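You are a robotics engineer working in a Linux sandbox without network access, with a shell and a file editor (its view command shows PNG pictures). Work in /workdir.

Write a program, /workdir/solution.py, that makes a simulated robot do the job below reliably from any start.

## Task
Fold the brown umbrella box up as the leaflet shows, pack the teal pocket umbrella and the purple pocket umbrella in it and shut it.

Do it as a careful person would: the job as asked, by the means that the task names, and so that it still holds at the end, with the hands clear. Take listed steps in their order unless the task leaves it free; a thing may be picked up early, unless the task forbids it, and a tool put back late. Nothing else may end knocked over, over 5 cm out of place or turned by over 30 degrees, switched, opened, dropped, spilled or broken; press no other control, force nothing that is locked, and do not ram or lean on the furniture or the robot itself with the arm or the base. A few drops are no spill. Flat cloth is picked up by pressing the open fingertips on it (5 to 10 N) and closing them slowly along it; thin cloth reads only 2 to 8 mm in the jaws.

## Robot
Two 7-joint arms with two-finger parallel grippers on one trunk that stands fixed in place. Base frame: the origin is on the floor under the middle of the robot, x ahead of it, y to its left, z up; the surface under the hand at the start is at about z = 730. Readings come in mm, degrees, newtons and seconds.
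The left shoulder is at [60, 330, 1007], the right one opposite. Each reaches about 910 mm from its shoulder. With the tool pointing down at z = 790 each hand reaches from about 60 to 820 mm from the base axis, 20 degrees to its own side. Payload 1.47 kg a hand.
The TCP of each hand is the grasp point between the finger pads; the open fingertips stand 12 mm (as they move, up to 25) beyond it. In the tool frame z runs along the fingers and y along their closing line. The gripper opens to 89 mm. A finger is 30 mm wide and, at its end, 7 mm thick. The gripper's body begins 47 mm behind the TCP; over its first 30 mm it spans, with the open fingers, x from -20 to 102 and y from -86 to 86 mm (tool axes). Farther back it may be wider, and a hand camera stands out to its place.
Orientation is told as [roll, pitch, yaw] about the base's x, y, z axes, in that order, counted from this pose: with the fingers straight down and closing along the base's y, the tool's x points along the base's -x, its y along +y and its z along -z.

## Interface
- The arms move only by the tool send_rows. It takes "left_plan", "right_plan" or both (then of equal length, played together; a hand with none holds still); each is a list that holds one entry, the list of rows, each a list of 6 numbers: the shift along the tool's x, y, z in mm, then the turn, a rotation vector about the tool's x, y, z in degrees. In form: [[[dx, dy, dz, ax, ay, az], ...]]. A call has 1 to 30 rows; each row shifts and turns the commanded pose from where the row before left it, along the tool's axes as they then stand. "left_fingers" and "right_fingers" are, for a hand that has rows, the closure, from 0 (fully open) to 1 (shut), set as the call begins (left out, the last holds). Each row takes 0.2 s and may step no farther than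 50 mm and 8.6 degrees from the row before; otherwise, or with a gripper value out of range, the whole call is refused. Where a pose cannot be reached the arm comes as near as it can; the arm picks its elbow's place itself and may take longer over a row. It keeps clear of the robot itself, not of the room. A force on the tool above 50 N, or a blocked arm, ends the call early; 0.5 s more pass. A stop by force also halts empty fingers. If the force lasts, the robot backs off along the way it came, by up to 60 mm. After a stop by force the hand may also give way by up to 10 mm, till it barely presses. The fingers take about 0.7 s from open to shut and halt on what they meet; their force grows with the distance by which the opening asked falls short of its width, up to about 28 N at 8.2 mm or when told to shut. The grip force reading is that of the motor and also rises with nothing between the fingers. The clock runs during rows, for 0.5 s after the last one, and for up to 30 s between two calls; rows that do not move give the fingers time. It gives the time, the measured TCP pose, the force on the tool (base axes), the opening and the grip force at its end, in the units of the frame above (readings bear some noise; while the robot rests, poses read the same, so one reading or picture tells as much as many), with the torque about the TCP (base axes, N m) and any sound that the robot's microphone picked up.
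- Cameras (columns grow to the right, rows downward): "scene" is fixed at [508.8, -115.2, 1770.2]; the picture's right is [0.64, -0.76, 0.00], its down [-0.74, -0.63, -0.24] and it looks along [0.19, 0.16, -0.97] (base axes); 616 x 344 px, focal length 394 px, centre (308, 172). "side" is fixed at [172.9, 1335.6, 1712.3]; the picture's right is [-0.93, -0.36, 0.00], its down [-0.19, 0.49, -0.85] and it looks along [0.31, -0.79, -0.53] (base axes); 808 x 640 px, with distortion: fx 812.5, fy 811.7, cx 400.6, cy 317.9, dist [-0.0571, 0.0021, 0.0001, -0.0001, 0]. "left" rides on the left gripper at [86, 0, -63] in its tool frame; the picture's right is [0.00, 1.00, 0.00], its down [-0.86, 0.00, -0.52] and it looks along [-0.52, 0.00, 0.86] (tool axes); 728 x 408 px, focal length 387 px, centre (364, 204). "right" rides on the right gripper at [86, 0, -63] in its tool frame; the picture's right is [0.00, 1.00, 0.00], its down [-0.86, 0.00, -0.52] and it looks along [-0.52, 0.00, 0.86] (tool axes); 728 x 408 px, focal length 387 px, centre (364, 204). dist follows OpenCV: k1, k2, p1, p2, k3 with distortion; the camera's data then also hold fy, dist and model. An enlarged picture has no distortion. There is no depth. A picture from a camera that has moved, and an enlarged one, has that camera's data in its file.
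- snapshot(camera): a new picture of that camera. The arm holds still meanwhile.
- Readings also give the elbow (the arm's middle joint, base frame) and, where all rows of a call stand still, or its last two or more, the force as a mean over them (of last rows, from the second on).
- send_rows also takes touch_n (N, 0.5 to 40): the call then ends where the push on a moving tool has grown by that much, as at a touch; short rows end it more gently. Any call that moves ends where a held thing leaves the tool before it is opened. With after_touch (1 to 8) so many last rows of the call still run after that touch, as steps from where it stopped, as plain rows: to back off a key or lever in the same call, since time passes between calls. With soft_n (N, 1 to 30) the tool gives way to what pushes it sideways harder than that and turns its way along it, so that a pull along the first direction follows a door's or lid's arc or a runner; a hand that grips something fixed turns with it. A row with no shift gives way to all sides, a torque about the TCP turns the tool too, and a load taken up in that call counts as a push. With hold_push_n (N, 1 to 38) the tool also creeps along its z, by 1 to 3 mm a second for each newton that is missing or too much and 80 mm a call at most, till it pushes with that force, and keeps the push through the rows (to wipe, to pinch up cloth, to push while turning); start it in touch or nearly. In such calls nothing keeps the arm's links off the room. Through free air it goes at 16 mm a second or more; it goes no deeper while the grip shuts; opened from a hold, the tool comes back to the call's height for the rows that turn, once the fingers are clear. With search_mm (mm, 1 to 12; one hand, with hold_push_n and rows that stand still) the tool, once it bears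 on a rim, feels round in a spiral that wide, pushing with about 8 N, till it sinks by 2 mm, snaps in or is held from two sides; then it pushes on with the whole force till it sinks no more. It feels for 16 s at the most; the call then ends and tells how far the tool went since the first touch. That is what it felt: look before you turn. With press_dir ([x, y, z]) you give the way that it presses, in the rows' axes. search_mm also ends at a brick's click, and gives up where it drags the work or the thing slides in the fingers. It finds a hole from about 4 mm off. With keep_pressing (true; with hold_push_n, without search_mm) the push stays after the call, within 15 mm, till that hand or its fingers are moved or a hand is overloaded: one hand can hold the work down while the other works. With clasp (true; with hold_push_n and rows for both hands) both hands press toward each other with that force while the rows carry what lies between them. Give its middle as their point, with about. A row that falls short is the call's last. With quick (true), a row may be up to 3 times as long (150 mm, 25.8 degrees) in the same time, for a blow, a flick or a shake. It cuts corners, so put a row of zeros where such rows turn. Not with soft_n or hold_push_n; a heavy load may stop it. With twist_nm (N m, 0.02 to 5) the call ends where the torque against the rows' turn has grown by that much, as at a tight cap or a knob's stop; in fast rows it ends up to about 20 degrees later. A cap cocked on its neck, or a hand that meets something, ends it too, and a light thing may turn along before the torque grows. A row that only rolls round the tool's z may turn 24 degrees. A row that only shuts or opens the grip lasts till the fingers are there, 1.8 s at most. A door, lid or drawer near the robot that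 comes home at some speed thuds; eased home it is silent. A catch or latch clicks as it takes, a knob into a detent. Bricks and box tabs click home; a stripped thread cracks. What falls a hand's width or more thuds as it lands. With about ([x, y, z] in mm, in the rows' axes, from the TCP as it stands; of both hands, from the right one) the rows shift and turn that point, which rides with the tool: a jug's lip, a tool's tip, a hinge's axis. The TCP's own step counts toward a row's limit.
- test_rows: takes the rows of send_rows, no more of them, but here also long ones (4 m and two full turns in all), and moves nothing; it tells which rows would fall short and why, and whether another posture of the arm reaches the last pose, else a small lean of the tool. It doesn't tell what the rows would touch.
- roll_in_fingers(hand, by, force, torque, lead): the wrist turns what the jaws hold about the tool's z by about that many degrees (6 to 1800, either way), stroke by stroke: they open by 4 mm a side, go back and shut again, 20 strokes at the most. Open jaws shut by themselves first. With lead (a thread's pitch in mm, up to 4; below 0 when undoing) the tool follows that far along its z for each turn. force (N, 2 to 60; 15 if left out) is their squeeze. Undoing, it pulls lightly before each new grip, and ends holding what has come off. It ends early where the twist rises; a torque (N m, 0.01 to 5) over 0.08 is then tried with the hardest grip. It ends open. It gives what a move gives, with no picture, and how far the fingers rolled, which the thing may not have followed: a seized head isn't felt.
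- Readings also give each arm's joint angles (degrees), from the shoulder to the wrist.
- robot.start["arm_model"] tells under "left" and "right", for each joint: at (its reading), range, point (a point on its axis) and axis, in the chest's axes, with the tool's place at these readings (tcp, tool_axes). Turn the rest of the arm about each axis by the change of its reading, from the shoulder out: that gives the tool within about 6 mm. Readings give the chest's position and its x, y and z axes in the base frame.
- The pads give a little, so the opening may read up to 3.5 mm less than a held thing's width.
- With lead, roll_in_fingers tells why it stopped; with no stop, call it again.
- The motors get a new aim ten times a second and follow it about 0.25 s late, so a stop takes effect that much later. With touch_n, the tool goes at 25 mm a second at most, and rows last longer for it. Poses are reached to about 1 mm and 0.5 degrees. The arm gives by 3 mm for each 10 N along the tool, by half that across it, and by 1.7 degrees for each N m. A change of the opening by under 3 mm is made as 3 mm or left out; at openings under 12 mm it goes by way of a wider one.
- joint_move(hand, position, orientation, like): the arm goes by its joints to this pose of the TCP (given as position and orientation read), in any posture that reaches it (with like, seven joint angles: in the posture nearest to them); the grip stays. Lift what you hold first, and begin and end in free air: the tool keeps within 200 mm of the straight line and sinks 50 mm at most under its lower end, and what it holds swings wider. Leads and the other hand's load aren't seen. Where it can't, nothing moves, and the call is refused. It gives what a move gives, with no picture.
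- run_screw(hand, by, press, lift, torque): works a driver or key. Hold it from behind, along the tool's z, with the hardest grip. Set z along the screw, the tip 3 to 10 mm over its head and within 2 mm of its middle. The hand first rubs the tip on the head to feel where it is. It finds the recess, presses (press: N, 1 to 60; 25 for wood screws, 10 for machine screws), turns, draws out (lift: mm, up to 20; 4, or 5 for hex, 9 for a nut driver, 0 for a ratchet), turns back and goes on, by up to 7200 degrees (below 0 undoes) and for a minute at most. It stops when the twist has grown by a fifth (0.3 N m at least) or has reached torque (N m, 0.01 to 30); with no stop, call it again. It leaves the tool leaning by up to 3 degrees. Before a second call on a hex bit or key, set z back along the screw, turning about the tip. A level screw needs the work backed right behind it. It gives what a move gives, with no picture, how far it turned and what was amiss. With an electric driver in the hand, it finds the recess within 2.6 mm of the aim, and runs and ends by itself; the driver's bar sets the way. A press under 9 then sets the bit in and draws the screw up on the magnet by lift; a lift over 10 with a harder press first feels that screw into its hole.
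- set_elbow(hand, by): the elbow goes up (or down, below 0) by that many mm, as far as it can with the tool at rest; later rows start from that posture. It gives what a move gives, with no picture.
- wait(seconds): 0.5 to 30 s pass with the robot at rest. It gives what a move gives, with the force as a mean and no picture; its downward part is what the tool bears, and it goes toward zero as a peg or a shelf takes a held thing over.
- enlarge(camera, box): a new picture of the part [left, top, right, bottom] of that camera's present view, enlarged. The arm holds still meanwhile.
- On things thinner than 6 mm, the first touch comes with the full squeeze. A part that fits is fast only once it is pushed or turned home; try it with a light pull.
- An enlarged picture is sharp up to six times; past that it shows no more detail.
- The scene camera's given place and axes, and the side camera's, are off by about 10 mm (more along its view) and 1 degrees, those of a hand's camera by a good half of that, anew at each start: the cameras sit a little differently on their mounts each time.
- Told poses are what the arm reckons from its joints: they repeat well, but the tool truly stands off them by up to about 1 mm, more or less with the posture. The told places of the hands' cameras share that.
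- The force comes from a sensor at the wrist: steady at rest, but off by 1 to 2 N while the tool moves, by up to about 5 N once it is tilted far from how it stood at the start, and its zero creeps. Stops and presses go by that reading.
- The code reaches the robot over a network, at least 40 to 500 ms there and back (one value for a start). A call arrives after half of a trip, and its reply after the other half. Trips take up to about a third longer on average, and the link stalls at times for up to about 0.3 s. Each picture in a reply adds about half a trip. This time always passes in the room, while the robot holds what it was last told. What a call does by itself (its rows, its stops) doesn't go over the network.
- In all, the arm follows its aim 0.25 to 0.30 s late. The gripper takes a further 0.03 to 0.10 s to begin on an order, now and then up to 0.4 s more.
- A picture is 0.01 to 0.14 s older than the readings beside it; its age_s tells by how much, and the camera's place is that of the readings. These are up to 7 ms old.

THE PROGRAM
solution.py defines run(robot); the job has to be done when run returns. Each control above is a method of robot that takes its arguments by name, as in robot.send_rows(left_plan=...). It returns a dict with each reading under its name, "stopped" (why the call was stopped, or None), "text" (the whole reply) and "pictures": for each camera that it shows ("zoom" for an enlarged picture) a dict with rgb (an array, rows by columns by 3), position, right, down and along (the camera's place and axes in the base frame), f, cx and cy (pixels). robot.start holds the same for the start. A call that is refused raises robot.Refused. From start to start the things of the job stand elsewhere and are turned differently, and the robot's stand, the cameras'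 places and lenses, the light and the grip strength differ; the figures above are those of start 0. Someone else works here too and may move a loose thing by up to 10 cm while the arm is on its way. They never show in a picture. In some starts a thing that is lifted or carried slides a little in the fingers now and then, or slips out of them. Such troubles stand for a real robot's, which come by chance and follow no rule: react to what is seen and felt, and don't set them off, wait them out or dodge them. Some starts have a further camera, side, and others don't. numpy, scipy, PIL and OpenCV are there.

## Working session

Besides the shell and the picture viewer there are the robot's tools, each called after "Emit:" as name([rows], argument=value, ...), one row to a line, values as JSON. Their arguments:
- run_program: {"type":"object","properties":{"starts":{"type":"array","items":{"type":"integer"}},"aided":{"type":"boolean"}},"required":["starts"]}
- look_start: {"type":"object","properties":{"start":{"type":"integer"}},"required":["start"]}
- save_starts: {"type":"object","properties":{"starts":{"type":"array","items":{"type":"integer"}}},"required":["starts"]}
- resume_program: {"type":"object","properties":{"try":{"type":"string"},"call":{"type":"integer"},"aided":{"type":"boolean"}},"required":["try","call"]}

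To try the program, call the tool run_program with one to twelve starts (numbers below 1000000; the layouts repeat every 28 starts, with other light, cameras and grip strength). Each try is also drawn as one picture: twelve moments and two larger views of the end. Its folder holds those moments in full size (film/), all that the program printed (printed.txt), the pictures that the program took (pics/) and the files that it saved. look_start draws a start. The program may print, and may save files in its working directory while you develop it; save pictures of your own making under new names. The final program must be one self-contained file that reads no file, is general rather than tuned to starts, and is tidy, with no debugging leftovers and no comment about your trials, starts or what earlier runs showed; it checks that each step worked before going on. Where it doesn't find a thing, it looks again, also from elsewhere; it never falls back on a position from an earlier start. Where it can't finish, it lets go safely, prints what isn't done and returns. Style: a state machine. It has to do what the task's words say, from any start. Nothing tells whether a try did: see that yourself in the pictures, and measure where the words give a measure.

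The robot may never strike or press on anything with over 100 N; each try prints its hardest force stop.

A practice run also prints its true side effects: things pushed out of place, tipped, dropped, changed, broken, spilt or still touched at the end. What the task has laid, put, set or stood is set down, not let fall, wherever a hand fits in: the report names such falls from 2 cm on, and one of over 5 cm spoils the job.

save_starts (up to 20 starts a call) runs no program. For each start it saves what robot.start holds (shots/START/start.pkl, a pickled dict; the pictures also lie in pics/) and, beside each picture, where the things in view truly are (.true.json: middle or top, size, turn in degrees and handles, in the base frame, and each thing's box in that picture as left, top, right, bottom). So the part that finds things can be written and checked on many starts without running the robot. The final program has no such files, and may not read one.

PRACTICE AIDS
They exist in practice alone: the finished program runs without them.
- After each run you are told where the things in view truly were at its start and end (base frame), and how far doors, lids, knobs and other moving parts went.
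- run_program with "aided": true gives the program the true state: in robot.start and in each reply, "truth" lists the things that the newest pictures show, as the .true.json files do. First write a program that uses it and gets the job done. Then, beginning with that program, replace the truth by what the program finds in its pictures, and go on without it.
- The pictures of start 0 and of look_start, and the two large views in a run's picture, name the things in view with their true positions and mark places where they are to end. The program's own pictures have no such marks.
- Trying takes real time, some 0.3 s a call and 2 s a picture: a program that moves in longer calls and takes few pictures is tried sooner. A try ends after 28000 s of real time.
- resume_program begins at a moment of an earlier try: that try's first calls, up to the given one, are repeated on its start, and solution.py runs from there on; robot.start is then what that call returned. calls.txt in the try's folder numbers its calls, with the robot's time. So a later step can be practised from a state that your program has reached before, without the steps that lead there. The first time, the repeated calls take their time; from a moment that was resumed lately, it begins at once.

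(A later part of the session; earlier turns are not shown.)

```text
truly, at the end (base frame, mm): brown umbrella box middle [421.0, 57.0, 731.0], turned -180.0 degrees; teal pocket umbrella middle [420.0, 79.0, 747.0], turned -90.0 degrees; brown umbrella box inside top [421.0, 56.0, 733.0], turned -180.0 degrees; purple pocket umbrella middle [421.0, 20.0, 747.0], turned -90.0 degrees; brown umbrella box wall top middle [420.0, 121.0, 775.0], turned to 86.2 degrees (shut 90.0, open 0.0); brown umbrella box front wall middle [420.0, 124.0, 753.0], turned to 89.3 degrees (shut 90.0, open 0.0); brown umbrella box lid flap middle [420.0, 113.0, 755.0], turned to 85.7 degrees (shut 90.0, open 0.0); brown umbrella box inner wall middle [420.0, 117.0, 754.0], turned to 92.8 degrees (shut 90.0, open 0.0); brown umbrella box lid middle [421.0, 50.0, 774.0], turned to 93.8 degrees (shut 90.0, open 0.0); brown umbrella box right front ear middle [346.0, 121.0, 753.0], turned to 89.5 degrees (shut 90.0, open 0.0); brown umbrella box left front ear middle [495.0, 121.0, 753.0], turned to 89.5 degrees (shut 90.0, open 0.0); brown umbrella box right lid wing middle [323.0, 52.0, 758.0], turned to 87.4 degrees (shut 90.0, open 0.0); brown umbrella box left lid wing middle [518.0, 53.0, 758.0], turned to 87.4 degrees (shut 90.0, open 0.0); brown umbrella box right side middle [319.0, 57.0, 753.0], turned to 89.3 degrees (shut 90.0, open 0.0); brown umbrella box left side middle [522.0, 58.0, 753.0], turned to 89.3 degrees (shut 90.0, open 0.0); brown umbrella box back wall middle [421.0, -10.0, 753.0], turned to 87.1 degrees (shut 90.0, open 0.0)
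truly, parts that move: brown umbrella box left front ear turns from 90 (shut) to 0 (open) degrees: -0 at the start, -18.3 to 133.8 on the way, 89.5 at the end; brown umbrella box left side turns from 90 (shut) to 0 (open) degrees: 0 at the start, 0 to 142.5 on the way, 89.3 at the end; brown umbrella box inner wall turns from 90 (shut) to 0 (open) degrees: 0 at the start, 0 to 107.7 on the way, 92.8 at the end; brown umbrella box wall top turns from 90 (shut) to 0 (open) degrees: -0 at the start, -0 to 97.7 on the way, 86.2 at the end; brown umbrella box front wall turns from 90 (shut) to 0 (open) degrees: -0 at the start, -0 to 90.7 on the way, 89.3 at the end; brown umbrella box left back ear turns from 90 (shut) to 0 (open) degrees: 0 at the start, -18.2 to 154.2 on the way, 84.3 at the end; brown umbrella box right side turns from 90 (shut) to 0 (open) degrees: 0 at the start, 0 to 140.9 on the way, 89.3 at the end; brown umbrella box right back ear turns from 90 (shut) to 0 (open) degrees: 0 at the start, -13.7 to 155.3 on the way, 84.8 at the end
The box is folded, packed and shut.

start 3015: the program ran to its end; ended at 648 s after 316 calls; force stops 0; side effects: none; picture: runs/048_start3015/film.png
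truly, at the start (base frame, mm): brown umbrella box middle [575.0, 42.0, 731.0], turned -106.0 degrees; teal pocket umbrella middle [554.0, 316.0, 744.0], turned -78.0 degrees; brown umbrella box inside top [576.0, 42.0, 733.0], turned -106.0 degrees; purple pocket umbrella middle [556.0, -207.0, 744.0], turned -90.0 degrees; brown umbrella box left front ear middle [522.0, 185.0, 731.0], turned to -0.0 degrees (shut 90.0, open 0.0); brown umbrella box left side middle [609.0, 160.0, 731.0], turned to 0.0 degrees (shut 90.0, open 0.0); brown umbrella box right front ear middle [454.0, -51.0, 731.0], turned to -0.0 degrees (shut 90.0, open 0.0); brown umbrella box right side middle [541.0, -76.0, 731.0], turned to 0.0 degrees (shut 90.0, open 0.0); brown umbrella box left back ear middle [693.0, 136.0, 731.0], turned to 0.0 degrees (shut 90.0, open 0.0); brown umbrella box right back ear middle [625.0, -100.0, 731.0], turned to 0.0 degrees (shut 90.0, open 0.0); brown umbrella box front wall middle [490.0, 66.0, 731.0], turned to -0.0 degrees (shut 90.0, open 0.0); brown umbrella box wall top middle [466.0, 73.0, 731.0], turned to -0.0 degrees (shut 90.0, open 0.0); brown umbrella box inner wall middle [443.0, 80.0, 731.0], turned to 0.0 degrees (shut 90.0, open 0.0); brown umbrella box left lid wing middle [773.0, 102.0, 731.0], turned to 0.0 degrees (shut 90.0, open 0.0); brown umbrella box back wall middle [660.0, 18.0, 731.0], turned to -0.0 degrees (shut 90.0, open 0.0); brown umbrella box right lid wing middle [711.0, -115.0, 731.0], turned to 0.0 degrees (shut 90.0, open 0.0)
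truly, at the end (base frame, mm): brown umbrella box middle [472.0, -78.0, 731.0], turned 0.0 degrees; teal pocket umbrella middle [470.0, -42.0, 747.0], turned -90.0 degrees; brown umbrella box inside top [472.0, -76.0, 733.0], turned 0.0 degrees; purple pocket umbrella middle [471.0, -95.0, 747.0], turned -90.0 degrees; brown umbrella box wall top middle [472.0, -141.0, 775.0], turned to 85.1 degrees (shut 90.0, open 0.0); brown umbrella box front wall middle [473.0, -145.0, 753.0], turned to 89.3 degrees (shut 90.0, open 0.0); brown umbrella box inner wall middle [472.0, -137.0, 754.0], turned to 93.9 degrees (shut 90.0, open 0.0); brown umbrella box lid flap middle [472.0, -133.0, 755.0], turned to 85.5 degrees (shut 90.0, open 0.0); brown umbrella box lid middle [472.0, -71.0, 773.0], turned to 94.1 degrees (shut 90.0, open 0.0); brown umbrella box left front ear middle [398.0, -141.0, 753.0], turned to 89.5 degrees (shut 90.0, open 0.0); brown umbrella box right front ear middle [547.0, -141.0, 753.0], turned to 89.5 degrees (shut 90.0, open 0.0); brown umbrella box left lid wing middle [375.0, -73.0, 757.0], turned to 87.4 degrees (shut 90.0, open 0.0); brown umbrella box right lid wing middle [570.0, -73.0, 757.0], turned to 87.4 degrees (shut 90.0, open 0.0); brown umbrella box left side middle [371.0, -78.0, 753.0], turned to 89.3 degrees (shut 90.0, open 0.0); brown umbrella box right side middle [574.0, -77.0, 753.0], turned to 89.4 degrees (shut 90.0, open 0.0); brown umbrella box back wall middle [472.0, -10.0, 753.0], turned to 87.1 degrees (shut 90.0, open 0.0)
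truly, parts that move: brown umbrella box left front ear turns from 90 (shut) to 0 (open) degrees: -0 at the start, -17.8 to 133.8 on the way, 89.5 at the end; brown umbrella box left side turns from 90 (shut) to 0 (open) degrees: 0 at the start, 0 to 142.4 on the way, 89.3 at the end; brown umbrella box right front ear turns from 90 (shut) to 0 (open) degrees: -0 at the start, -19.2 to 135.3 on the way, 89.5 at the end; brown umbrella box right side turns from 90 (shut) to 0 (open) degrees: 0 at the start, 0 to 142.8 on the way, 89.4 at the end; brown umbrella box left back ear turns from 90 (shut) to 0 (open) degrees: 0 at the start, -17.8 to 154.7 on the way, 84.5 at the end; brown umbrella box right back ear turns from 90 (shut) to 0 (open) degrees: 0 at the start, -19.1 to 155.3 on the way, 85.2 at the end; brown umbrella box front wall turns from 90 (shut) to 0 (open) degrees: -0 at the start, -0 to 90.7 on the way, 89.3 at the end; brown umbrella box wall top turns from 90 (shut) to 0 (open) degrees: -0 at the start, -0 to 97.4 on the way, 85.1 at the end
The box is folded, packed and shut.

start 3016: the program ran to its end; ended at 698 s after 315 calls; force stops 0; side effects: none; picture: runs/048_start3016/film.png
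truly, at the start (base frame, mm): brown umbrella box middle [537.0, -94.0, 731.0], turned -108.0 degrees; teal pocket umbrella middle [578.0, 220.0, 744.0], turned -73.0 degrees; brown umbrella box inside top [539.0, -95.0, 733.0], turned -108.0 degrees; purple pocket umbrella middle [549.0, -369.0, 744.0], turned -85.0 degrees; brown umbrella box left front ear middle [490.0, 51.0, 731.0], turned to -0.0 degrees (shut 90.0, open 0.0); brown umbrella box left side middle [576.0, 23.0, 731.0], turned to 0.0 degrees (shut 90.0, open 0.0); brown umbrella box inner wall middle [406.0, -51.0, 731.0], turned to 0.0 degrees (shut 90.0, open 0.0); brown umbrella box wall top middle [430.0, -58.0, 731.0], turned to -0.0 degrees (shut 90.0, open 0.0); brown umbrella box right front ear middle [413.0, -182.0, 731.0], turned to -0.0 degrees (shut 90.0, open 0.0); brown umbrella box front wall middle [453.0, -66.0, 731.0], turned to -0.0 degrees (shut 90.0, open 0.0); brown umbrella box right side middle [498.0, -211.0, 731.0], turned to 0.0 degrees (shut 90.0, open 0.0); brown umbrella box left back ear middle [659.0, -5.0, 731.0], turned to 0.0 degrees (shut 90.0, open 0.0); brown umbrella box right back ear middle [582.0, -238.0, 731.0], turned to 0.0 degrees (shut 90.0, open 0.0); brown umbrella box back wall middle [621.0, -122.0, 731.0], turned to -0.0 degrees (shut 90.0, open 0.0); brown umbrella box right lid wing middle [667.0, -256.0, 731.0], turned to 0.0 degrees (shut 90.0, open 0.0); brown umbrella box left lid wing middle [738.0, -41.0, 731.0], turned to 0.0 degrees (shut 90.0, open 0.0)
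truly, at the end (base frame, mm): brown umbrella box middle [471.0, 68.0, 731.0], turned -180.0 degrees; teal pocket umbrella middle [470.0, 87.0, 747.0], turned -90.0 degrees; brown umbrella box inside top [472.0, 66.0, 733.0], turned -180.0 degrees; purple pocket umbrella middle [471.0, 32.0, 747.0], turned -90.0 degrees; brown umbrella box wall top middle [471.0, 131.0, 775.0], turned to 87.8 degrees (shut 90.0, open 0.0); brown umbrella box front wall middle [471.0, 134.0, 753.0], turned to 89.3 degrees (shut 90.0, open 0.0); brown umbrella box lid flap middle [471.0, 123.0, 755.0], turned to 85.7 degrees (shut 90.0, open 0.0); brown umbrella box inner wall middle [471.0, 127.0, 754.0], turned to 91.3 degrees (shut 90.0, open 0.0); brown umbrella box lid middle [472.0, 60.0, 774.0], turned to 93.8 degrees (shut 90.0, open 0.0); brown umbrella box left front ear middle [546.0, 132.0, 753.0], turned to 89.5 degrees (shut 90.0, open 0.0); brown umbrella box right front ear middle [397.0, 130.0, 753.0], turned to 89.5 degrees (shut 90.0, open 0.0); brown umbrella box left lid wing middle [569.0, 64.0, 758.0], turned to 87.4 degrees (shut 90.0, open 0.0); brown umbrella box right lid wing middle [374.0, 62.0, 757.0], turned to 87.5 degrees (shut 90.0, open 0.0); brown umbrella box left side middle [573.0, 68.0, 753.0], turned to 89.3 degrees (shut 90.0, open 0.0); brown umbrella box right side middle [370.0, 67.0, 753.0], turned to 89.7 degrees (shut 90.0, open 0.0); brown umbrella box back wall middle [472.0, 0.0, 753.0], turned to 87.1 degrees (shut 90.0, open 0.0)
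truly, parts that move: brown umbrella box left front ear turns from 90 (shut) to 0 (open) degrees: -0 at the start, -19.3 to 133.8 on the way, 89.5 at the end; brown umbrella box left side turns from 90 (shut) to 0 (open) degrees: 0 at the start, 0 to 142.8 on the way, 89.3 at the end; brown umbrella box inner wall turns from 90 (shut) to 0 (open) degrees: 0 at the start, 0 to 108.2 on the way, 91.3 at the end; brown umbrella box wall top turns from 90 (shut) to 0 (open) degrees: -0 at the start, -0 to 97.9 on the way, 87.8 at the end; brown umbrella box right front ear turns from 90 (shut) to 0 (open) degrees: -0 at the start, -17.7 to 133.4 on the way, 89.5 at the end; brown umbrella box front wall turns from 90 (shut) to 0 (open) degrees: -0 at the start, -0 to 90.7 on the way, 89.3 at the end; brown umbrella box right side turns from 90 (shut) to 0 (open) degrees: 0 at the start, 0 to 142.3 on the way, 89.7 at the end; brown umbrella box left back ear turns from 90 (shut) to 0 (open) degrees: 0 at the start, -19.3 to 154.4 on the way, 84.7 at the end
The box is folded, packed and shut.

start 3017: the program ran to its end; ended at 607 s after 317 calls; force stops 0; side effects: none; picture: runs/048_start3017/film.png
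truly, at the start (base frame, mm): brown umbrella box middle [598.0, -4.0, 731.0], turned -65.0 degrees; teal pocket umbrella middle [607.0, 290.0, 744.0], turned -116.0 degrees; brown umbrella box inside top [599.0, -3.0, 733.0], turned -65.0 degrees; purple pocket umbrella middle [612.0, -245.0, 744.0], turned -116.0 degrees; brown umbrella box left back ear middle [624.0, 144.0, 731.0], turned to 0.0 degrees (shut 90.0, open 0.0); brown umbrella box inner wall middle [473.0, -63.0, 731.0], turned to 0.0 degrees (shut 90.0, open 0.0); brown umbrella box right front ear middle [569.0, -154.0, 731.0], turned to -0.0 degrees (shut 90.0, open 0.0); brown umbrella box wall top middle [495.0, -53.0, 731.0], turned to -0.0 degrees (shut 90.0, open 0.0); brown umbrella box left lid wing middle [707.0, 172.0, 731.0], turned to 0.0 degrees (shut 90.0, open 0.0); brown umbrella box front wall middle [518.0, -42.0, 731.0], turned to -0.0 degrees (shut 90.0, open 0.0); brown umbrella box left side middle [545.0, 107.0, 731.0], turned to 0.0 degrees (shut 90.0, open 0.0); brown umbrella box right side middle [650.0, -115.0, 731.0], turned to 0.0 degrees (shut 90.0, open 0.0); brown umbrella box left front ear middle [463.0, 68.0, 731.0], turned to -0.0 degrees (shut 90.0, open 0.0); brown umbrella box back wall middle [677.0, 34.0, 731.0], turned to -0.0 degrees (shut 90.0, open 0.0); brown umbrella box lid middle [752.0, 69.0, 731.0], turned to -0.0 degrees (shut 90.0, open 0.0); brown umbrella box lid flap middle [824.0, 103.0, 731.0], turned to 0.0 degrees (shut 90.0, open 0.0)
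truly, at the end (base frame, mm): brown umbrella box middle [522.0, -97.0, 731.0], turned 0.0 degrees; teal pocket umbrella middle [520.0, -61.0, 747.0], turned -90.0 degrees; brown umbrella box inside top [522.0, -95.0, 733.0], turned 0.0 degrees; purple pocket umbrella middle [520.0, -116.0, 747.0], turned -90.0 degrees; brown umbrella box wall top middle [522.0, -160.0, 775.0], turned to 85.0 degrees (shut 90.0, open 0.0); brown umbrella box front wall middle [522.0, -164.0, 753.0], turned to 89.3 degrees (shut 90.0, open 0.0); brown umbrella box lid flap middle [522.0, -152.0, 755.0], turned to 85.8 degrees (shut 90.0, open 0.0); brown umbrella box inner wall middle [522.0, -157.0, 754.0], turned to 94.0 degrees (shut 90.0, open 0.0); brown umbrella box lid middle [522.0, -90.0, 774.0], turned to 93.7 degrees (shut 90.0, open 0.0); brown umbrella box left front ear middle [447.0, -160.0, 753.0], turned to 89.5 degrees (shut 90.0, open 0.0); brown umbrella box right front ear middle [597.0, -160.0, 753.0], turned to 89.5 degrees (shut 90.0, open 0.0); brown umbrella box left lid wing middle [424.0, -92.0, 758.0], turned to 87.4 degrees (shut 90.0, open 0.0); brown umbrella box right lid wing middle [620.0, -92.0, 758.0], turned to 87.4 degrees (shut 90.0, open 0.0); brown umbrella box left side middle [420.0, -97.0, 753.0], turned to 89.3 degrees (shut 90.0, open 0.0); brown umbrella box right side middle [624.0, -97.0, 753.0], turned to 89.3 degrees (shut 90.0, open 0.0); brown umbrella box back wall middle [522.0, -29.0, 753.0], turned to 87.1 degrees (shut 90.0, open 0.0)
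truly, parts that move: brown umbrella box left back ear turns from 90 (shut) to 0 (open) degrees: 0 at the start, -17.1 to 154.7 on the way, 84.5 at the end; brown umbrella box inner wall turns from 90 (shut) to 0 (open) degrees: 0 at the start, 0 to 108.9 on the way, 94 at the end; brown umbrella box right front ear turns from 90 (shut) to 0 (open) degrees: -0 at the start, -17.3 to 134.6 on the way, 89.5 at the end; brown umbrella box wall top turns from 90 (shut) to 0 (open) degrees: -0 at the start, -0 to 97.5 on the way, 85 at the end; brown umbrella box left lid wing turns from 90 (shut) to 0 (open) degrees: 0 at the start, 0 to 149.5 on the way, 87.4 at the end; brown umbrella box front wall turns from 90 (shut) to 0 (open) degrees: -0 at the start, -0 to 90.7 on the way, 89.3 at the end; brown umbrella box left side turns from 90 (shut) to 0 (open) degrees: 0 at the start, 0 to 142.1 on the way, 89.3 at the end; brown umbrella box right side turns from 90 (shut) to 0 (open) degrees: 0 at the start, 0 to 142.1 on the way, 89.3 at the end
The box is folded, packed and shut.

start 3018: the program ran to its end; ended at 645 s after 318 calls; force stops 0; side effects: none; picture: runs/048_start3018/film.png
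truly, at the start (base frame, mm): brown umbrella box middle [545.0, -7.0, 731.0], turned -68.0 degrees; teal pocket umbrella middle [574.0, 263.0, 744.0], turned -90.0 degrees; brown umbrella box inside top [546.0, -6.0, 733.0], turned -68.0 degrees; purple pocket umbrella middle [567.0, -245.0, 744.0], turned -113.0 degrees; brown umbrella box right front ear middle [507.0, -155.0, 731.0], turned to -0.0 degrees (shut 90.0, open 0.0); brown umbrella box inner wall middle [417.0, -59.0, 731.0], turned to 0.0 degrees (shut 90.0, open 0.0); brown umbrella box wall top middle [440.0, -50.0, 731.0], turned to -0.0 degrees (shut 90.0, open 0.0); brown umbrella box front wall middle [463.0, -40.0, 731.0], turned to -0.0 degrees (shut 90.0, open 0.0); brown umbrella box right side middle [591.0, -121.0, 731.0], turned to 0.0 degrees (shut 90.0, open 0.0); brown umbrella box left side middle [498.0, 107.0, 731.0], turned to 0.0 degrees (shut 90.0, open 0.0); brown umbrella box left front ear middle [415.0, 73.0, 731.0], turned to -0.0 degrees (shut 90.0, open 0.0); brown umbrella box left back ear middle [579.0, 140.0, 731.0], turned to 0.0 degrees (shut 90.0, open 0.0); brown umbrella box right back ear middle [672.0, -88.0, 731.0], turned to 0.0 degrees (shut 90.0, open 0.0); brown umbrella box back wall middle [626.0, 26.0, 731.0], turned to -0.0 degrees (shut 90.0, open 0.0); brown umbrella box left lid wing middle [663.0, 163.0, 731.0], turned to 0.0 degrees (shut 90.0, open 0.0)
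truly, at the end (base frame, mm): brown umbrella box middle [471.0, -91.0, 731.0], turned 1.0 degrees; teal pocket umbrella middle [471.0, -55.0, 747.0], turned -90.0 degrees; brown umbrella box inside top [471.0, -89.0, 733.0], turned 1.0 degrees; purple pocket umbrella middle [471.0, -110.0, 747.0], turned -90.0 degrees; brown umbrella box wall top middle [472.0, -154.0, 775.0], turned to 85.8 degrees (shut 90.0, open 0.0); brown umbrella box front wall middle [472.0, -158.0, 753.0], turned to 89.3 degrees (shut 90.0, open 0.0); brown umbrella box lid flap middle [472.0, -146.0, 755.0], turned to 85.7 degrees (shut 90.0, open 0.0); brown umbrella box inner wall middle [472.0, -150.0, 754.0], turned to 93.3 degrees (shut 90.0, open 0.0); brown umbrella box lid middle [471.0, -84.0, 773.0], turned to 93.8 degrees (shut 90.0, open 0.0); brown umbrella box left front ear middle [397.0, -155.0, 753.0], turned to 89.5 degrees (shut 90.0, open 0.0); brown umbrella box right front ear middle [547.0, -153.0, 753.0], turned to 89.5 degrees (shut 90.0, open 0.0); brown umbrella box left lid wing middle [373.0, -87.0, 757.0], turned to 87.4 degrees (shut 90.0, open 0.0); brown umbrella box right lid wing middle [569.0, -85.0, 757.0], turned to 87.4 degrees (shut 90.0, open 0.0); brown umbrella box left side middle [369.0, -92.0, 753.0], turned to 89.3 degrees (shut 90.0, open 0.0); brown umbrella box right side middle [573.0, -89.0, 753.0], turned to 89.5 degrees (shut 90.0, open 0.0); brown umbrella box back wall middle [470.0, -23.0, 753.0], turned to 87.1 degrees (shut 90.0, open 0.0)
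truly, parts that move: brown umbrella box right front ear turns from 90 (shut) to 0 (open) degrees: -0 at the start, -21.7 to 135.1 on the way, 89.5 at the end; brown umbrella box inner wall turns from 90 (shut) to 0 (open) degrees: 0 at the start, 0 to 108.5 on the way, 93.3 at the end; brown umbrella box wall top turns from 90 (shut) to 0 (open) degrees: -0 at the start, -0 to 97.5 on the way, 85.8 at the end; brown umbrella box front wall turns from 90 (shut) to 0 (open) degrees: -0 at the start, -0 to 90.7 on the way, 89.3 at the end; brown umbrella box right side turns from 90 (shut) to 0 (open) degrees: 0 at the start, 0 to 143.8 on the way, 89.5 at the end; brown umbrella box left side turns from 90 (shut) to 0 (open) degrees: 0 at the start, 0 to 141.5 on the way, 89.3 at the end; brown umbrella box left front ear turns from 90 (shut) to 0 (open) degrees: -0 at the start, -14.9 to 133.8 on the way, 89.5 at the end; brown umbrella box left back ear turns from 90 (shut) to 0 (open) degrees: 0 at the start, -14.9 to 154.7 on the way, 84.4 at the end
The box is folded, packed and shut.

start 3019: the program ran to its end; ended at 631 s after 315 calls; force stops 0; side effects: none; picture: runs/048_start3019/film.png
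truly, at the start (base frame, mm): brown umbrella box middle [550.0, -72.0, 731.0], turned -108.0 degrees; teal pocket umbrella middle [537.0, 186.0, 744.0], turned -102.0 degrees; brown umbrella box inside top [552.0, -72.0, 733.0], turned -108.0 degrees; purple pocket umbrella middle [562.0, -351.0, 744.0], turned -77.0 degrees; brown umbrella box right side middle [513.0, -189.0, 731.0], turned to 0.0 degrees (shut 90.0, open 0.0); brown umbrella box right front ear middle [427.0, -162.0, 731.0], turned to -0.0 degrees (shut 90.0, open 0.0); brown umbrella box right back ear middle [597.0, -215.0, 731.0], turned to 0.0 degrees (shut 90.0, open 0.0); brown umbrella box left front ear middle [501.0, 73.0, 731.0], turned to -0.0 degrees (shut 90.0, open 0.0); brown umbrella box right lid wing middle [682.0, -232.0, 731.0], turned to 0.0 degrees (shut 90.0, open 0.0); brown umbrella box inner wall middle [419.0, -30.0, 731.0], turned to 0.0 degrees (shut 90.0, open 0.0); brown umbrella box left side middle [588.0, 46.0, 731.0], turned to 0.0 degrees (shut 90.0, open 0.0); brown umbrella box wall top middle [442.0, -37.0, 731.0], turned to -0.0 degrees (shut 90.0, open 0.0); brown umbrella box front wall middle [466.0, -45.0, 731.0], turned to -0.0 degrees (shut 90.0, open 0.0); brown umbrella box back wall middle [634.0, -98.0, 731.0], turned to -0.0 degrees (shut 90.0, open 0.0); brown umbrella box lid middle [714.0, -123.0, 731.0], turned to -0.0 degrees (shut 90.0, open 0.0); brown umbrella box left back ear middle [671.0, 19.0, 731.0], turned to 0.0 degrees (shut 90.0, open 0.0)
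truly, at the end (base frame, mm): brown umbrella box middle [471.0, 35.0, 731.0], turned 180.0 degrees; teal pocket umbrella middle [469.0, 57.0, 747.0], turned -90.0 degrees; brown umbrella box inside top [471.0, 33.0, 733.0], turned 180.0 degrees; purple pocket umbrella middle [471.0, -3.0, 747.0], turned -90.0 degrees; brown umbrella box wall top middle [471.0, 99.0, 775.0], turned to 85.9 degrees (shut 90.0, open 0.0); brown umbrella box front wall middle [471.0, 102.0, 753.0], turned to 89.3 degrees (shut 90.0, open 0.0); brown umbrella box lid flap middle [471.0, 90.0, 756.0], turned to 86.0 degrees (shut 90.0, open 0.0); brown umbrella box inner wall middle [471.0, 95.0, 754.0], turned to 93.2 degrees (shut 90.0, open 0.0); brown umbrella box lid middle [471.0, 28.0, 774.0], turned to 93.5 degrees (shut 90.0, open 0.0); brown umbrella box right front ear middle [396.0, 99.0, 753.0], turned to 89.5 degrees (shut 90.0, open 0.0); brown umbrella box left front ear middle [546.0, 99.0, 753.0], turned to 89.5 degrees (shut 90.0, open 0.0); brown umbrella box right lid wing middle [373.0, 31.0, 758.0], turned to 87.4 degrees (shut 90.0, open 0.0); brown umbrella box left lid wing middle [569.0, 31.0, 758.0], turned to 87.4 degrees (shut 90.0, open 0.0); brown umbrella box right side middle [369.0, 35.0, 753.0], turned to 89.4 degrees (shut 90.0, open 0.0); brown umbrella box left side middle [573.0, 35.0, 753.0], turned to 89.2 degrees (shut 90.0, open 0.0); brown umbrella box back wall middle [471.0, -33.0, 753.0], turned to 87.1 degrees (shut 90.0, open 0.0)
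truly, parts that move: brown umbrella box right side turns from 90 (shut) to 0 (open) degrees: 0 at the start, 0 to 142 on the way, 89.4 at the end; brown umbrella box right front ear turns from 90 (shut) to 0 (open) degrees: -0 at the start, -17 to 134.2 on the way, 89.5 at the end; brown umbrella box right back ear turns from 90 (shut) to 0 (open) degrees: 0 at the start, -17 to 153.9 on the way, 85.1 at the end; brown umbrella box left front ear turns from 90 (shut) to 0 (open) degrees: -0 at the start, -17.3 to 133.1 on the way, 89.5 at the end; brown umbrella box right lid wing turns from 90 (shut) to 0 (open) degrees: 0 at the start, 0 to 145.6 on the way, 87.4 at the end; brown umbrella box inner wall turns from 90 (shut) to 0 (open) degrees: 0 at the start, 0 to 108.7 on the way, 93.2 at the end; brown umbrella box left side turns from 90 (shut) to 0 (open) degrees: 0 at the start, 0 to 142.2 on the way, 89.2 at the end; brown umbrella box wall top turns from 90 (shut) to 0 (open) degrees: -0 at the start, -0 to 97.7 on the way, 85.9 at the end
The box is folded, packed and shut.

start 3020: the program ran to its end; ended at 664 s after 321 calls; force stops 0; side effects: none; picture: runs/048_start3020/film.png
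truly, at the start (base frame, mm): brown umbrella box middle [566.0, 44.0, 731.0], turned -86.0 degrees; teal pocket umbrella middle [591.0, 294.0, 744.0], turned -114.0 degrees; brown umbrella box inside top [568.0, 45.0, 733.0], turned -86.0 degrees; purple pocket umbrella middle [536.0, -261.0, 744.0], turned -109.0 degrees; brown umbrella box left front ear middle [469.0, 161.0, 731.0], turned to -0.0 degrees (shut 90.0, open 0.0); brown umbrella box left side middle [559.0, 167.0, 731.0], turned to 0.0 degrees (shut 90.0, open 0.0); brown umbrella box front wall middle [478.0, 39.0, 731.0], turned to -0.0 degrees (shut 90.0, open 0.0); brown umbrella box left back ear middle [646.0, 173.0, 731.0], turned to 0.0 degrees (shut 90.0, open 0.0); brown umbrella box wall top middle [454.0, 37.0, 731.0], turned to -0.0 degrees (shut 90.0, open 0.0); brown umbrella box inner wall middle [429.0, 36.0, 731.0], turned to 0.0 degrees (shut 90.0, open 0.0); brown umbrella box right side middle [574.0, -79.0, 731.0], turned to 0.0 degrees (shut 90.0, open 0.0); brown umbrella box right front ear middle [484.0, -84.0, 731.0], turned to -0.0 degrees (shut 90.0, open 0.0); brown umbrella box right back ear middle [662.0, -73.0, 731.0], turned to 0.0 degrees (shut 90.0, open 0.0); brown umbrella box back wall middle [655.0, 50.0, 731.0], turned to -0.0 degrees (shut 90.0, open 0.0); brown umbrella box left lid wing middle [733.0, 168.0, 731.0], turned to 0.0 degrees (shut 90.0, open 0.0); brown umbrella box right lid wing middle [747.0, -57.0, 731.0], turned to 0.0 degrees (shut 90.0, open 0.0)
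truly, at the end (base frame, mm): brown umbrella box middle [470.0, -104.0, 731.0], turned 1.0 degrees; teal pocket umbrella middle [468.0, -67.0, 747.0], turned -90.0 degrees; brown umbrella box inside top [470.0, -102.0, 733.0], turned 1.0 degrees; purple pocket umbrella middle [469.0, -126.0, 747.0], turned -90.0 degrees; brown umbrella box wall top middle [471.0, -168.0, 775.0], turned to 85.0 degrees (shut 90.0, open 0.0); brown umbrella box lid flap middle [471.0, -160.0, 757.0], turned to 87.4 degrees (shut 90.0, open 0.0); brown umbrella box front wall middle [471.0, -171.0, 753.0], turned to 89.3 degrees (shut 90.0, open 0.0); brown umbrella box inner wall middle [471.0, -164.0, 754.0], turned to 94.0 degrees (shut 90.0, open 0.0); brown umbrella box lid middle [470.0, -98.0, 774.0], turned to 92.2 degrees (shut 90.0, open 0.0); brown umbrella box right front ear middle [545.0, -167.0, 753.0], turned to 89.5 degrees (shut 90.0, open 0.0); brown umbrella box left front ear middle [396.0, -168.0, 753.0], turned to 89.5 degrees (shut 90.0, open 0.0); brown umbrella box right lid wing middle [568.0, -99.0, 758.0], turned to 87.4 degrees (shut 90.0, open 0.0); brown umbrella box left lid wing middle [372.0, -101.0, 758.0], turned to 87.3 degrees (shut 90.0, open 0.0); brown umbrella box right side middle [572.0, -103.0, 753.0], turned to 89.3 degrees (shut 90.0, open 0.0); brown umbrella box left side middle [368.0, -105.0, 753.0], turned to 89.0 degrees (shut 90.0, open 0.0); brown umbrella box back wall middle [470.0, -37.0, 753.0], turned to 87.8 degrees (shut 90.0, open 0.0)
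truly, parts that move: brown umbrella box left front ear turns from 90 (shut) to 0 (open) degrees: -0 at the start, -10.6 to 135.2 on the way, 89.5 at the end; brown umbrella box left side turns from 90 (shut) to 0 (open) degrees: 0 at the start, 0 to 139.4 on the way, 89 at the end; brown umbrella box front wall turns from 90 (shut) to 0 (open) degrees: -0 at the start, -0 to 90.7 on the way, 89.3 at the end; brown umbrella box left back ear turns from 90 (shut) to 0 (open) degrees: 0 at the start, -10.6 to 155.6 on the way, 90.1 at the end; brown umbrella box wall top turns from 90 (shut) to 0 (open) degrees: -0 at the start, -0 to 96.6 on the way, 85 at the end; brown umbrella box inner wall turns from 90 (shut) to 0 (open) degrees: 0 at the start, 0 to 108.3 on the way, 94 at the end; brown umbrella box right side turns from 90 (shut) to 0 (open) degrees: 0 at the start, 0 to 142.5 on the way, 89.3 at the end; brown umbrella box right front ear turns from 90 (shut) to 0 (open) degrees: -0 at the start, -18.3 to 133.8 on the way, 89.5 at the end
The box is folded, packed and shut.

start 3021: the program ran to its end; ended at 679 s after 321 calls; force stops 0; side effects: none; picture: runs/048_start3021/film.png
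truly, at the start (base frame, mm): brown umbrella box middle [553.0, 34.0, 731.0], turned -70.0 degrees; teal pocket umbrella middle [587.0, 291.0, 744.0], turned -102.0 degrees; brown umbrella box inside top [554.0, 35.0, 733.0], turned -70.0 degrees; purple pocket umbrella middle [541.0, -250.0, 744.0], turned -117.0 degrees; brown umbrella box left back ear middle [593.0, 180.0, 731.0], turned to 0.0 degrees (shut 90.0, open 0.0); brown umbrella box left side middle [511.0, 150.0, 731.0], turned to 0.0 degrees (shut 90.0, open 0.0); brown umbrella box left lid wing middle [678.0, 200.0, 731.0], turned to 0.0 degrees (shut 90.0, open 0.0); brown umbrella box left front ear middle [426.0, 119.0, 731.0], turned to -0.0 degrees (shut 90.0, open 0.0); brown umbrella box right front ear middle [510.0, -112.0, 731.0], turned to -0.0 degrees (shut 90.0, open 0.0); brown umbrella box back wall middle [636.0, 65.0, 731.0], turned to -0.0 degrees (shut 90.0, open 0.0); brown umbrella box inner wall middle [423.0, -12.0, 731.0], turned to 0.0 degrees (shut 90.0, open 0.0); brown umbrella box lid middle [714.0, 93.0, 731.0], turned to -0.0 degrees (shut 90.0, open 0.0); brown umbrella box wall top middle [446.0, -4.0, 731.0], turned to -0.0 degrees (shut 90.0, open 0.0); brown umbrella box front wall middle [470.0, 4.0, 731.0], turned to -0.0 degrees (shut 90.0, open 0.0); brown umbrella box right side middle [595.0, -81.0, 731.0], turned to 0.0 degrees (shut 90.0, open 0.0); brown umbrella box lid flap middle [787.0, 120.0, 731.0], turned to 0.0 degrees (shut 90.0, open 0.0)
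truly, at the end (base frame, mm): brown umbrella box middle [470.0, -83.0, 731.0], turned 0.0 degrees; teal pocket umbrella middle [469.0, -46.0, 747.0], turned -90.0 degrees; brown umbrella box inside top [470.0, -82.0, 733.0], turned 0.0 degrees; purple pocket umbrella middle [468.0, -105.0, 747.0], turned -90.0 degrees; brown umbrella box wall top middle [471.0, -147.0, 775.0], turned to 85.2 degrees (shut 90.0, open 0.0); brown umbrella box lid flap middle [471.0, -139.0, 757.0], turned to 86.4 degrees (shut 90.0, open 0.0); brown umbrella box front wall middle [471.0, -150.0, 753.0], turned to 89.3 degrees (shut 90.0, open 0.0); brown umbrella box inner wall middle [471.0, -143.0, 754.0], turned to 93.8 degrees (shut 90.0, open 0.0); brown umbrella box lid middle [470.0, -76.0, 774.0], turned to 93.0 degrees (shut 90.0, open 0.0); brown umbrella box left front ear middle [396.0, -147.0, 753.0], turned to 89.5 degrees (shut 90.0, open 0.0); brown umbrella box right front ear middle [545.0, -146.0, 753.0], turned to 89.5 degrees (shut 90.0, open 0.0); brown umbrella box left lid wing middle [372.0, -80.0, 758.0], turned to 87.3 degrees (shut 90.0, open 0.0); brown umbrella box right lid wing middle [568.0, -78.0, 758.0], turned to 87.4 degrees (shut 90.0, open 0.0); brown umbrella box left side middle [368.0, -84.0, 753.0], turned to 89.1 degrees (shut 90.0, open 0.0); brown umbrella box right side middle [572.0, -83.0, 753.0], turned to 89.5 degrees (shut 90.0, open 0.0); brown umbrella box back wall middle [470.0, -16.0, 753.0], turned to 87.0 degrees (shut 90.0, open 0.0)
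truly, parts that move: brown umbrella box left back ear turns from 90 (shut) to 0 (open) degrees: 0 at the start, -14.8 to 154.8 on the way, 89.8 at the end; brown umbrella box left side turns from 90 (shut) to 0 (open) degrees: 0 at the start, 0 to 141.4 on the way, 89.1 at the end; brown umbrella box left lid wing turns from 90 (shut) to 0 (open) degrees: 0 at the start, 0 to 146.2 on the way, 87.3 at the end; brown umbrella box left front ear turns from 90 (shut) to 0 (open) degrees: -0 at the start, -14.8 to 133.1 on the way, 89.5 at the end; brown umbrella box right front ear turns from 90 (shut) to 0 (open) degrees: -0 at the start, -16.8 to 134.4 on the way, 89.5 at the end; brown umbrella box back wall turns from 90 (shut) to 0 (open) degrees: -0 at the start, -0.1 to 90.6 on the way, 87 at the end; brown umbrella box inner wall turns from 90 (shut) to 0 (open) degrees: 0 at the start, 0 to 108.3 on the way, 93.8 at the end; brown umbrella box lid turns from 90 (shut) to 0 (open) degrees: -0 at the start, -0.1 to 93 on the way, 93 at the end
The box is folded, packed and shut.

start 3022: the program ran to its end; ended at 693 s after 316 calls; force stops 0; side effects: none; picture: runs/048_start3022/film.png
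truly, at the start (base frame, mm): brown umbrella box middle [485.0, 7.0, 731.0], turned -62.0 degrees; teal pocket umbrella middle [521.0, 294.0, 744.0], turned -92.0 degrees; brown umbrella box inside top [486.0, 8.0, 733.0], turned -62.0 degrees; purple pocket umbrella middle [510.0, -277.0, 744.0], turned -75.0 degrees; brown umbrella box left back ear middle [506.0, 157.0, 731.0], turned to 0.0 degrees (shut 90.0, open 0.0); brown umbrella box right front ear middle [462.0, -144.0, 731.0], turned to -0.0 degrees (shut 90.0, open 0.0); brown umbrella box left side middle [428.0, 116.0, 731.0], turned to 0.0 degrees (shut 90.0, open 0.0); brown umbrella box left lid wing middle [587.0, 188.0, 731.0], turned to 0.0 degrees (shut 90.0, open 0.0); brown umbrella box inner wall middle [363.0, -57.0, 731.0], turned to 0.0 degrees (shut 90.0, open 0.0); brown umbrella box right side middle [542.0, -102.0, 731.0], turned to 0.0 degrees (shut 90.0, open 0.0); brown umbrella box wall top middle [385.0, -45.0, 731.0], turned to -0.0 degrees (shut 90.0, open 0.0); brown umbrella box front wall middle [407.0, -34.0, 731.0], turned to -0.0 degrees (shut 90.0, open 0.0); brown umbrella box left front ear middle [348.0, 74.0, 731.0], turned to -0.0 degrees (shut 90.0, open 0.0); brown umbrella box back wall middle [563.0, 48.0, 731.0], turned to -0.0 degrees (shut 90.0, open 0.0); brown umbrella box lid middle [637.0, 87.0, 731.0], turned to -0.0 degrees (shut 90.0, open 0.0); brown umbrella box right back ear middle [620.0, -61.0, 731.0], turned to 0.0 degrees (shut 90.0, open 0.0)
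truly, at the end (base frame, mm): brown umbrella box middle [419.0, -114.0, 731.0], turned 0.0 degrees; teal pocket umbrella middle [418.0, -75.0, 747.0], turned -90.0 degrees; brown umbrella box inside top [419.0, -112.0, 733.0], turned 0.0 degrees; purple pocket umbrella middle [418.0, -135.0, 747.0], turned -90.0 degrees; brown umbrella box wall top middle [419.0, -177.0, 775.0], turned to 86.8 degrees (shut 90.0, open 0.0); brown umbrella box lid flap middle [419.0, -169.0, 757.0], turned to 86.3 degrees (shut 90.0, open 0.0); brown umbrella box front wall middle [419.0, -181.0, 753.0], turned to 89.3 degrees (shut 90.0, open 0.0); brown umbrella box inner wall middle [419.0, -173.0, 754.0], turned to 92.2 degrees (shut 90.0, open 0.0); brown umbrella box lid middle [419.0, -107.0, 774.0], turned to 93.1 degrees (shut 90.0, open 0.0); brown umbrella box left front ear middle [345.0, -177.0, 753.0], turned to 89.5 degrees (shut 90.0, open 0.0); brown umbrella box right front ear middle [494.0, -177.0, 753.0], turned to 89.5 degrees (shut 90.0, open 0.0); brown umbrella box left lid wing middle [321.0, -110.0, 758.0], turned to 87.3 degrees (shut 90.0, open 0.0); brown umbrella box right lid wing middle [517.0, -109.0, 758.0], turned to 87.4 degrees (shut 90.0, open 0.0); brown umbrella box left side middle [317.0, -114.0, 753.0], turned to 89.1 degrees (shut 90.0, open 0.0); brown umbrella box right side middle [521.0, -113.0, 753.0], turned to 89.5 degrees (shut 90.0, open 0.0); brown umbrella box back wall middle [419.0, -46.0, 753.0], turned to 87.0 degrees (shut 90.0, open 0.0)
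truly, parts that move: brown umbrella box left back ear turns from 90 (shut) to 0 (open) degrees: 0 at the start, -13.2 to 153.8 on the way, 84.5 at the end; brown umbrella box right front ear turns from 90 (shut) to 0 (open) degrees: -0 at the start, -17.5 to 134.5 on the way, 89.5 at the end; brown umbrella box left side turns from 90 (shut) to 0 (open) degrees: 0 at the start, 0 to 140.7 on the way, 89.1 at the end; brown umbrella box left lid wing turns from 90 (shut) to 0 (open) degrees: 0 at the start, 0 to 147 on the way, 87.3 at the end; brown umbrella box inner wall turns from 90 (shut) to 0 (open) degrees: 0 at the start, 0 to 109.8 on the way, 92.2 at the end; brown umbrella box right side turns from 90 (shut) to 0 (open) degrees: 0 at the start, 0 to 142.2 on the way, 89.5 at the end; brown umbrella box wall top turns from 90 (shut) to 0 (open) degrees: -0 at the start, -0 to 97.4 on the way, 86.8 at the end; brown umbrella box front wall turns from 90 (shut) to 0 (open) degrees: -0 at the start, -0 to 90.6 on the way, 89.3 at the end
The box is folded, packed and shut.

start 3023: the program ran to its end; ended at 666 s after 317 calls; force stops 0; side effects: none; picture: runs/048_start3023/film.png
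truly, at the start (base frame, mm): brown umbrella box middle [537.0, -13.0, 731.0], turned -109.0 degrees; teal pocket umbrella middle [572.0, 240.0, 744.0], turned -113.0 degrees; brown umbrella box inside top [539.0, -14.0, 733.0], turned -109.0 degrees; purple pocket umbrella middle [568.0, -307.0, 744.0], turned -120.0 degrees; brown umbrella box left front ear middle [492.0, 133.0, 731.0], turned to -0.0 degrees (shut 90.0, open 0.0); brown umbrella box left side middle [578.0, 103.0, 731.0], turned to 0.0 degrees (shut 90.0, open 0.0); brown umbrella box inner wall middle [407.0, 32.0, 731.0], turned to 0.0 degrees (shut 90.0, open 0.0); brown umbrella box wall top middle [430.0, 24.0, 731.0], turned to -0.0 degrees (shut 90.0, open 0.0); brown umbrella box front wall middle [454.0, 16.0, 731.0], turned to -0.0 degrees (shut 90.0, open 0.0); brown umbrella box right front ear middle [412.0, -100.0, 731.0], turned to -0.0 degrees (shut 90.0, open 0.0); brown umbrella box right side middle [497.0, -129.0, 731.0], turned to 0.0 degrees (shut 90.0, open 0.0); brown umbrella box right back ear middle [580.0, -158.0, 731.0], turned to 0.0 degrees (shut 90.0, open 0.0); brown umbrella box left back ear middle [660.0, 74.0, 731.0], turned to 0.0 degrees (shut 90.0, open 0.0); brown umbrella box back wall middle [621.0, -42.0, 731.0], turned to -0.0 degrees (shut 90.0, open 0.0); brown umbrella box right lid wing middle [665.0, -177.0, 731.0], turned to 0.0 degrees (shut 90.0, open 0.0); brown umbrella box left lid wing middle [739.0, 37.0, 731.0], turned to 0.0 degrees (shut 90.0, open 0.0)
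truly, at the end (base frame, mm): brown umbrella box middle [472.0, 80.0, 731.0], turned -179.0 degrees; teal pocket umbrella middle [471.0, 101.0, 747.0], turned -89.0 degrees; brown umbrella box inside top [472.0, 78.0, 733.0], turned -179.0 degrees; purple pocket umbrella middle [467.0, 42.0, 747.0], turned -89.0 degrees; brown umbrella box wall top middle [470.0, 143.0, 775.0], turned to 88.1 degrees (shut 90.0, open 0.0); brown umbrella box front wall middle [470.0, 146.0, 753.0], turned to 89.3 degrees (shut 90.0, open 0.0); brown umbrella box lid flap middle [471.0, 135.0, 755.0], turned to 85.8 degrees (shut 90.0, open 0.0); brown umbrella box inner wall middle [470.0, 139.0, 754.0], turned to 90.9 degrees (shut 90.0, open 0.0); brown umbrella box lid middle [472.0, 72.0, 774.0], turned to 93.7 degrees (shut 90.0, open 0.0); brown umbrella box left front ear middle [545.0, 145.0, 753.0], turned to 89.5 degrees (shut 90.0, open 0.0); brown umbrella box right front ear middle [396.0, 141.0, 753.0], turned to 89.5 degrees (shut 90.0, open 0.0); brown umbrella box left lid wing middle [570.0, 77.0, 758.0], turned to 87.4 degrees (shut 90.0, open 0.0); brown umbrella box right lid wing middle [374.0, 73.0, 758.0], turned to 87.4 degrees (shut 90.0, open 0.0); brown umbrella box left side middle [574.0, 82.0, 753.0], turned to 89.2 degrees (shut 90.0, open 0.0); brown umbrella box right side middle [370.0, 77.0, 753.0], turned to 89.6 degrees (shut 90.0, open 0.0); brown umbrella box back wall middle [473.0, 12.0, 753.0], turned to 87.1 degrees (shut 90.0, open 0.0)
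truly, parts that move: brown umbrella box left front ear turns from 90 (shut) to 0 (open) degrees: -0 at the start, -20.3 to 133.7 on the way, 89.5 at the end; brown umbrella box left side turns from 90 (shut) to 0 (open) degrees: 0 at the start, 0 to 143.3 on the way, 89.2 at the end; brown umbrella box inner wall turns from 90 (shut) to 0 (open) degrees: 0 at the start, 0 to 107.1 on the way, 90.9 at the end; brown umbrella box wall top turns from 90 (shut) to 0 (open) degrees: -0 at the start, -0 to 97.7 on the way, 88.1 at the end; brown umbrella box front wall turns from 90 (shut) to 0 (open) degrees: -0 at the start, -0 to 90.7 on the way, 89.3 at the end; brown umbrella box right front ear turns from 90 (shut) to 0 (open) degrees: -0 at the start, -19 to 135 on the way, 89.5 at the end; brown umbrella box right side turns from 90 (shut) to 0 (open) degrees: 0 at the start, 0 to 142.8 on the way, 89.6 at the end; brown umbrella box right back ear turns from 90 (shut) to 0 (open) degrees: 0 at the start, -19 to 155.4 on the way, 85.2 at the end
The box is folded, packed and shut.
```

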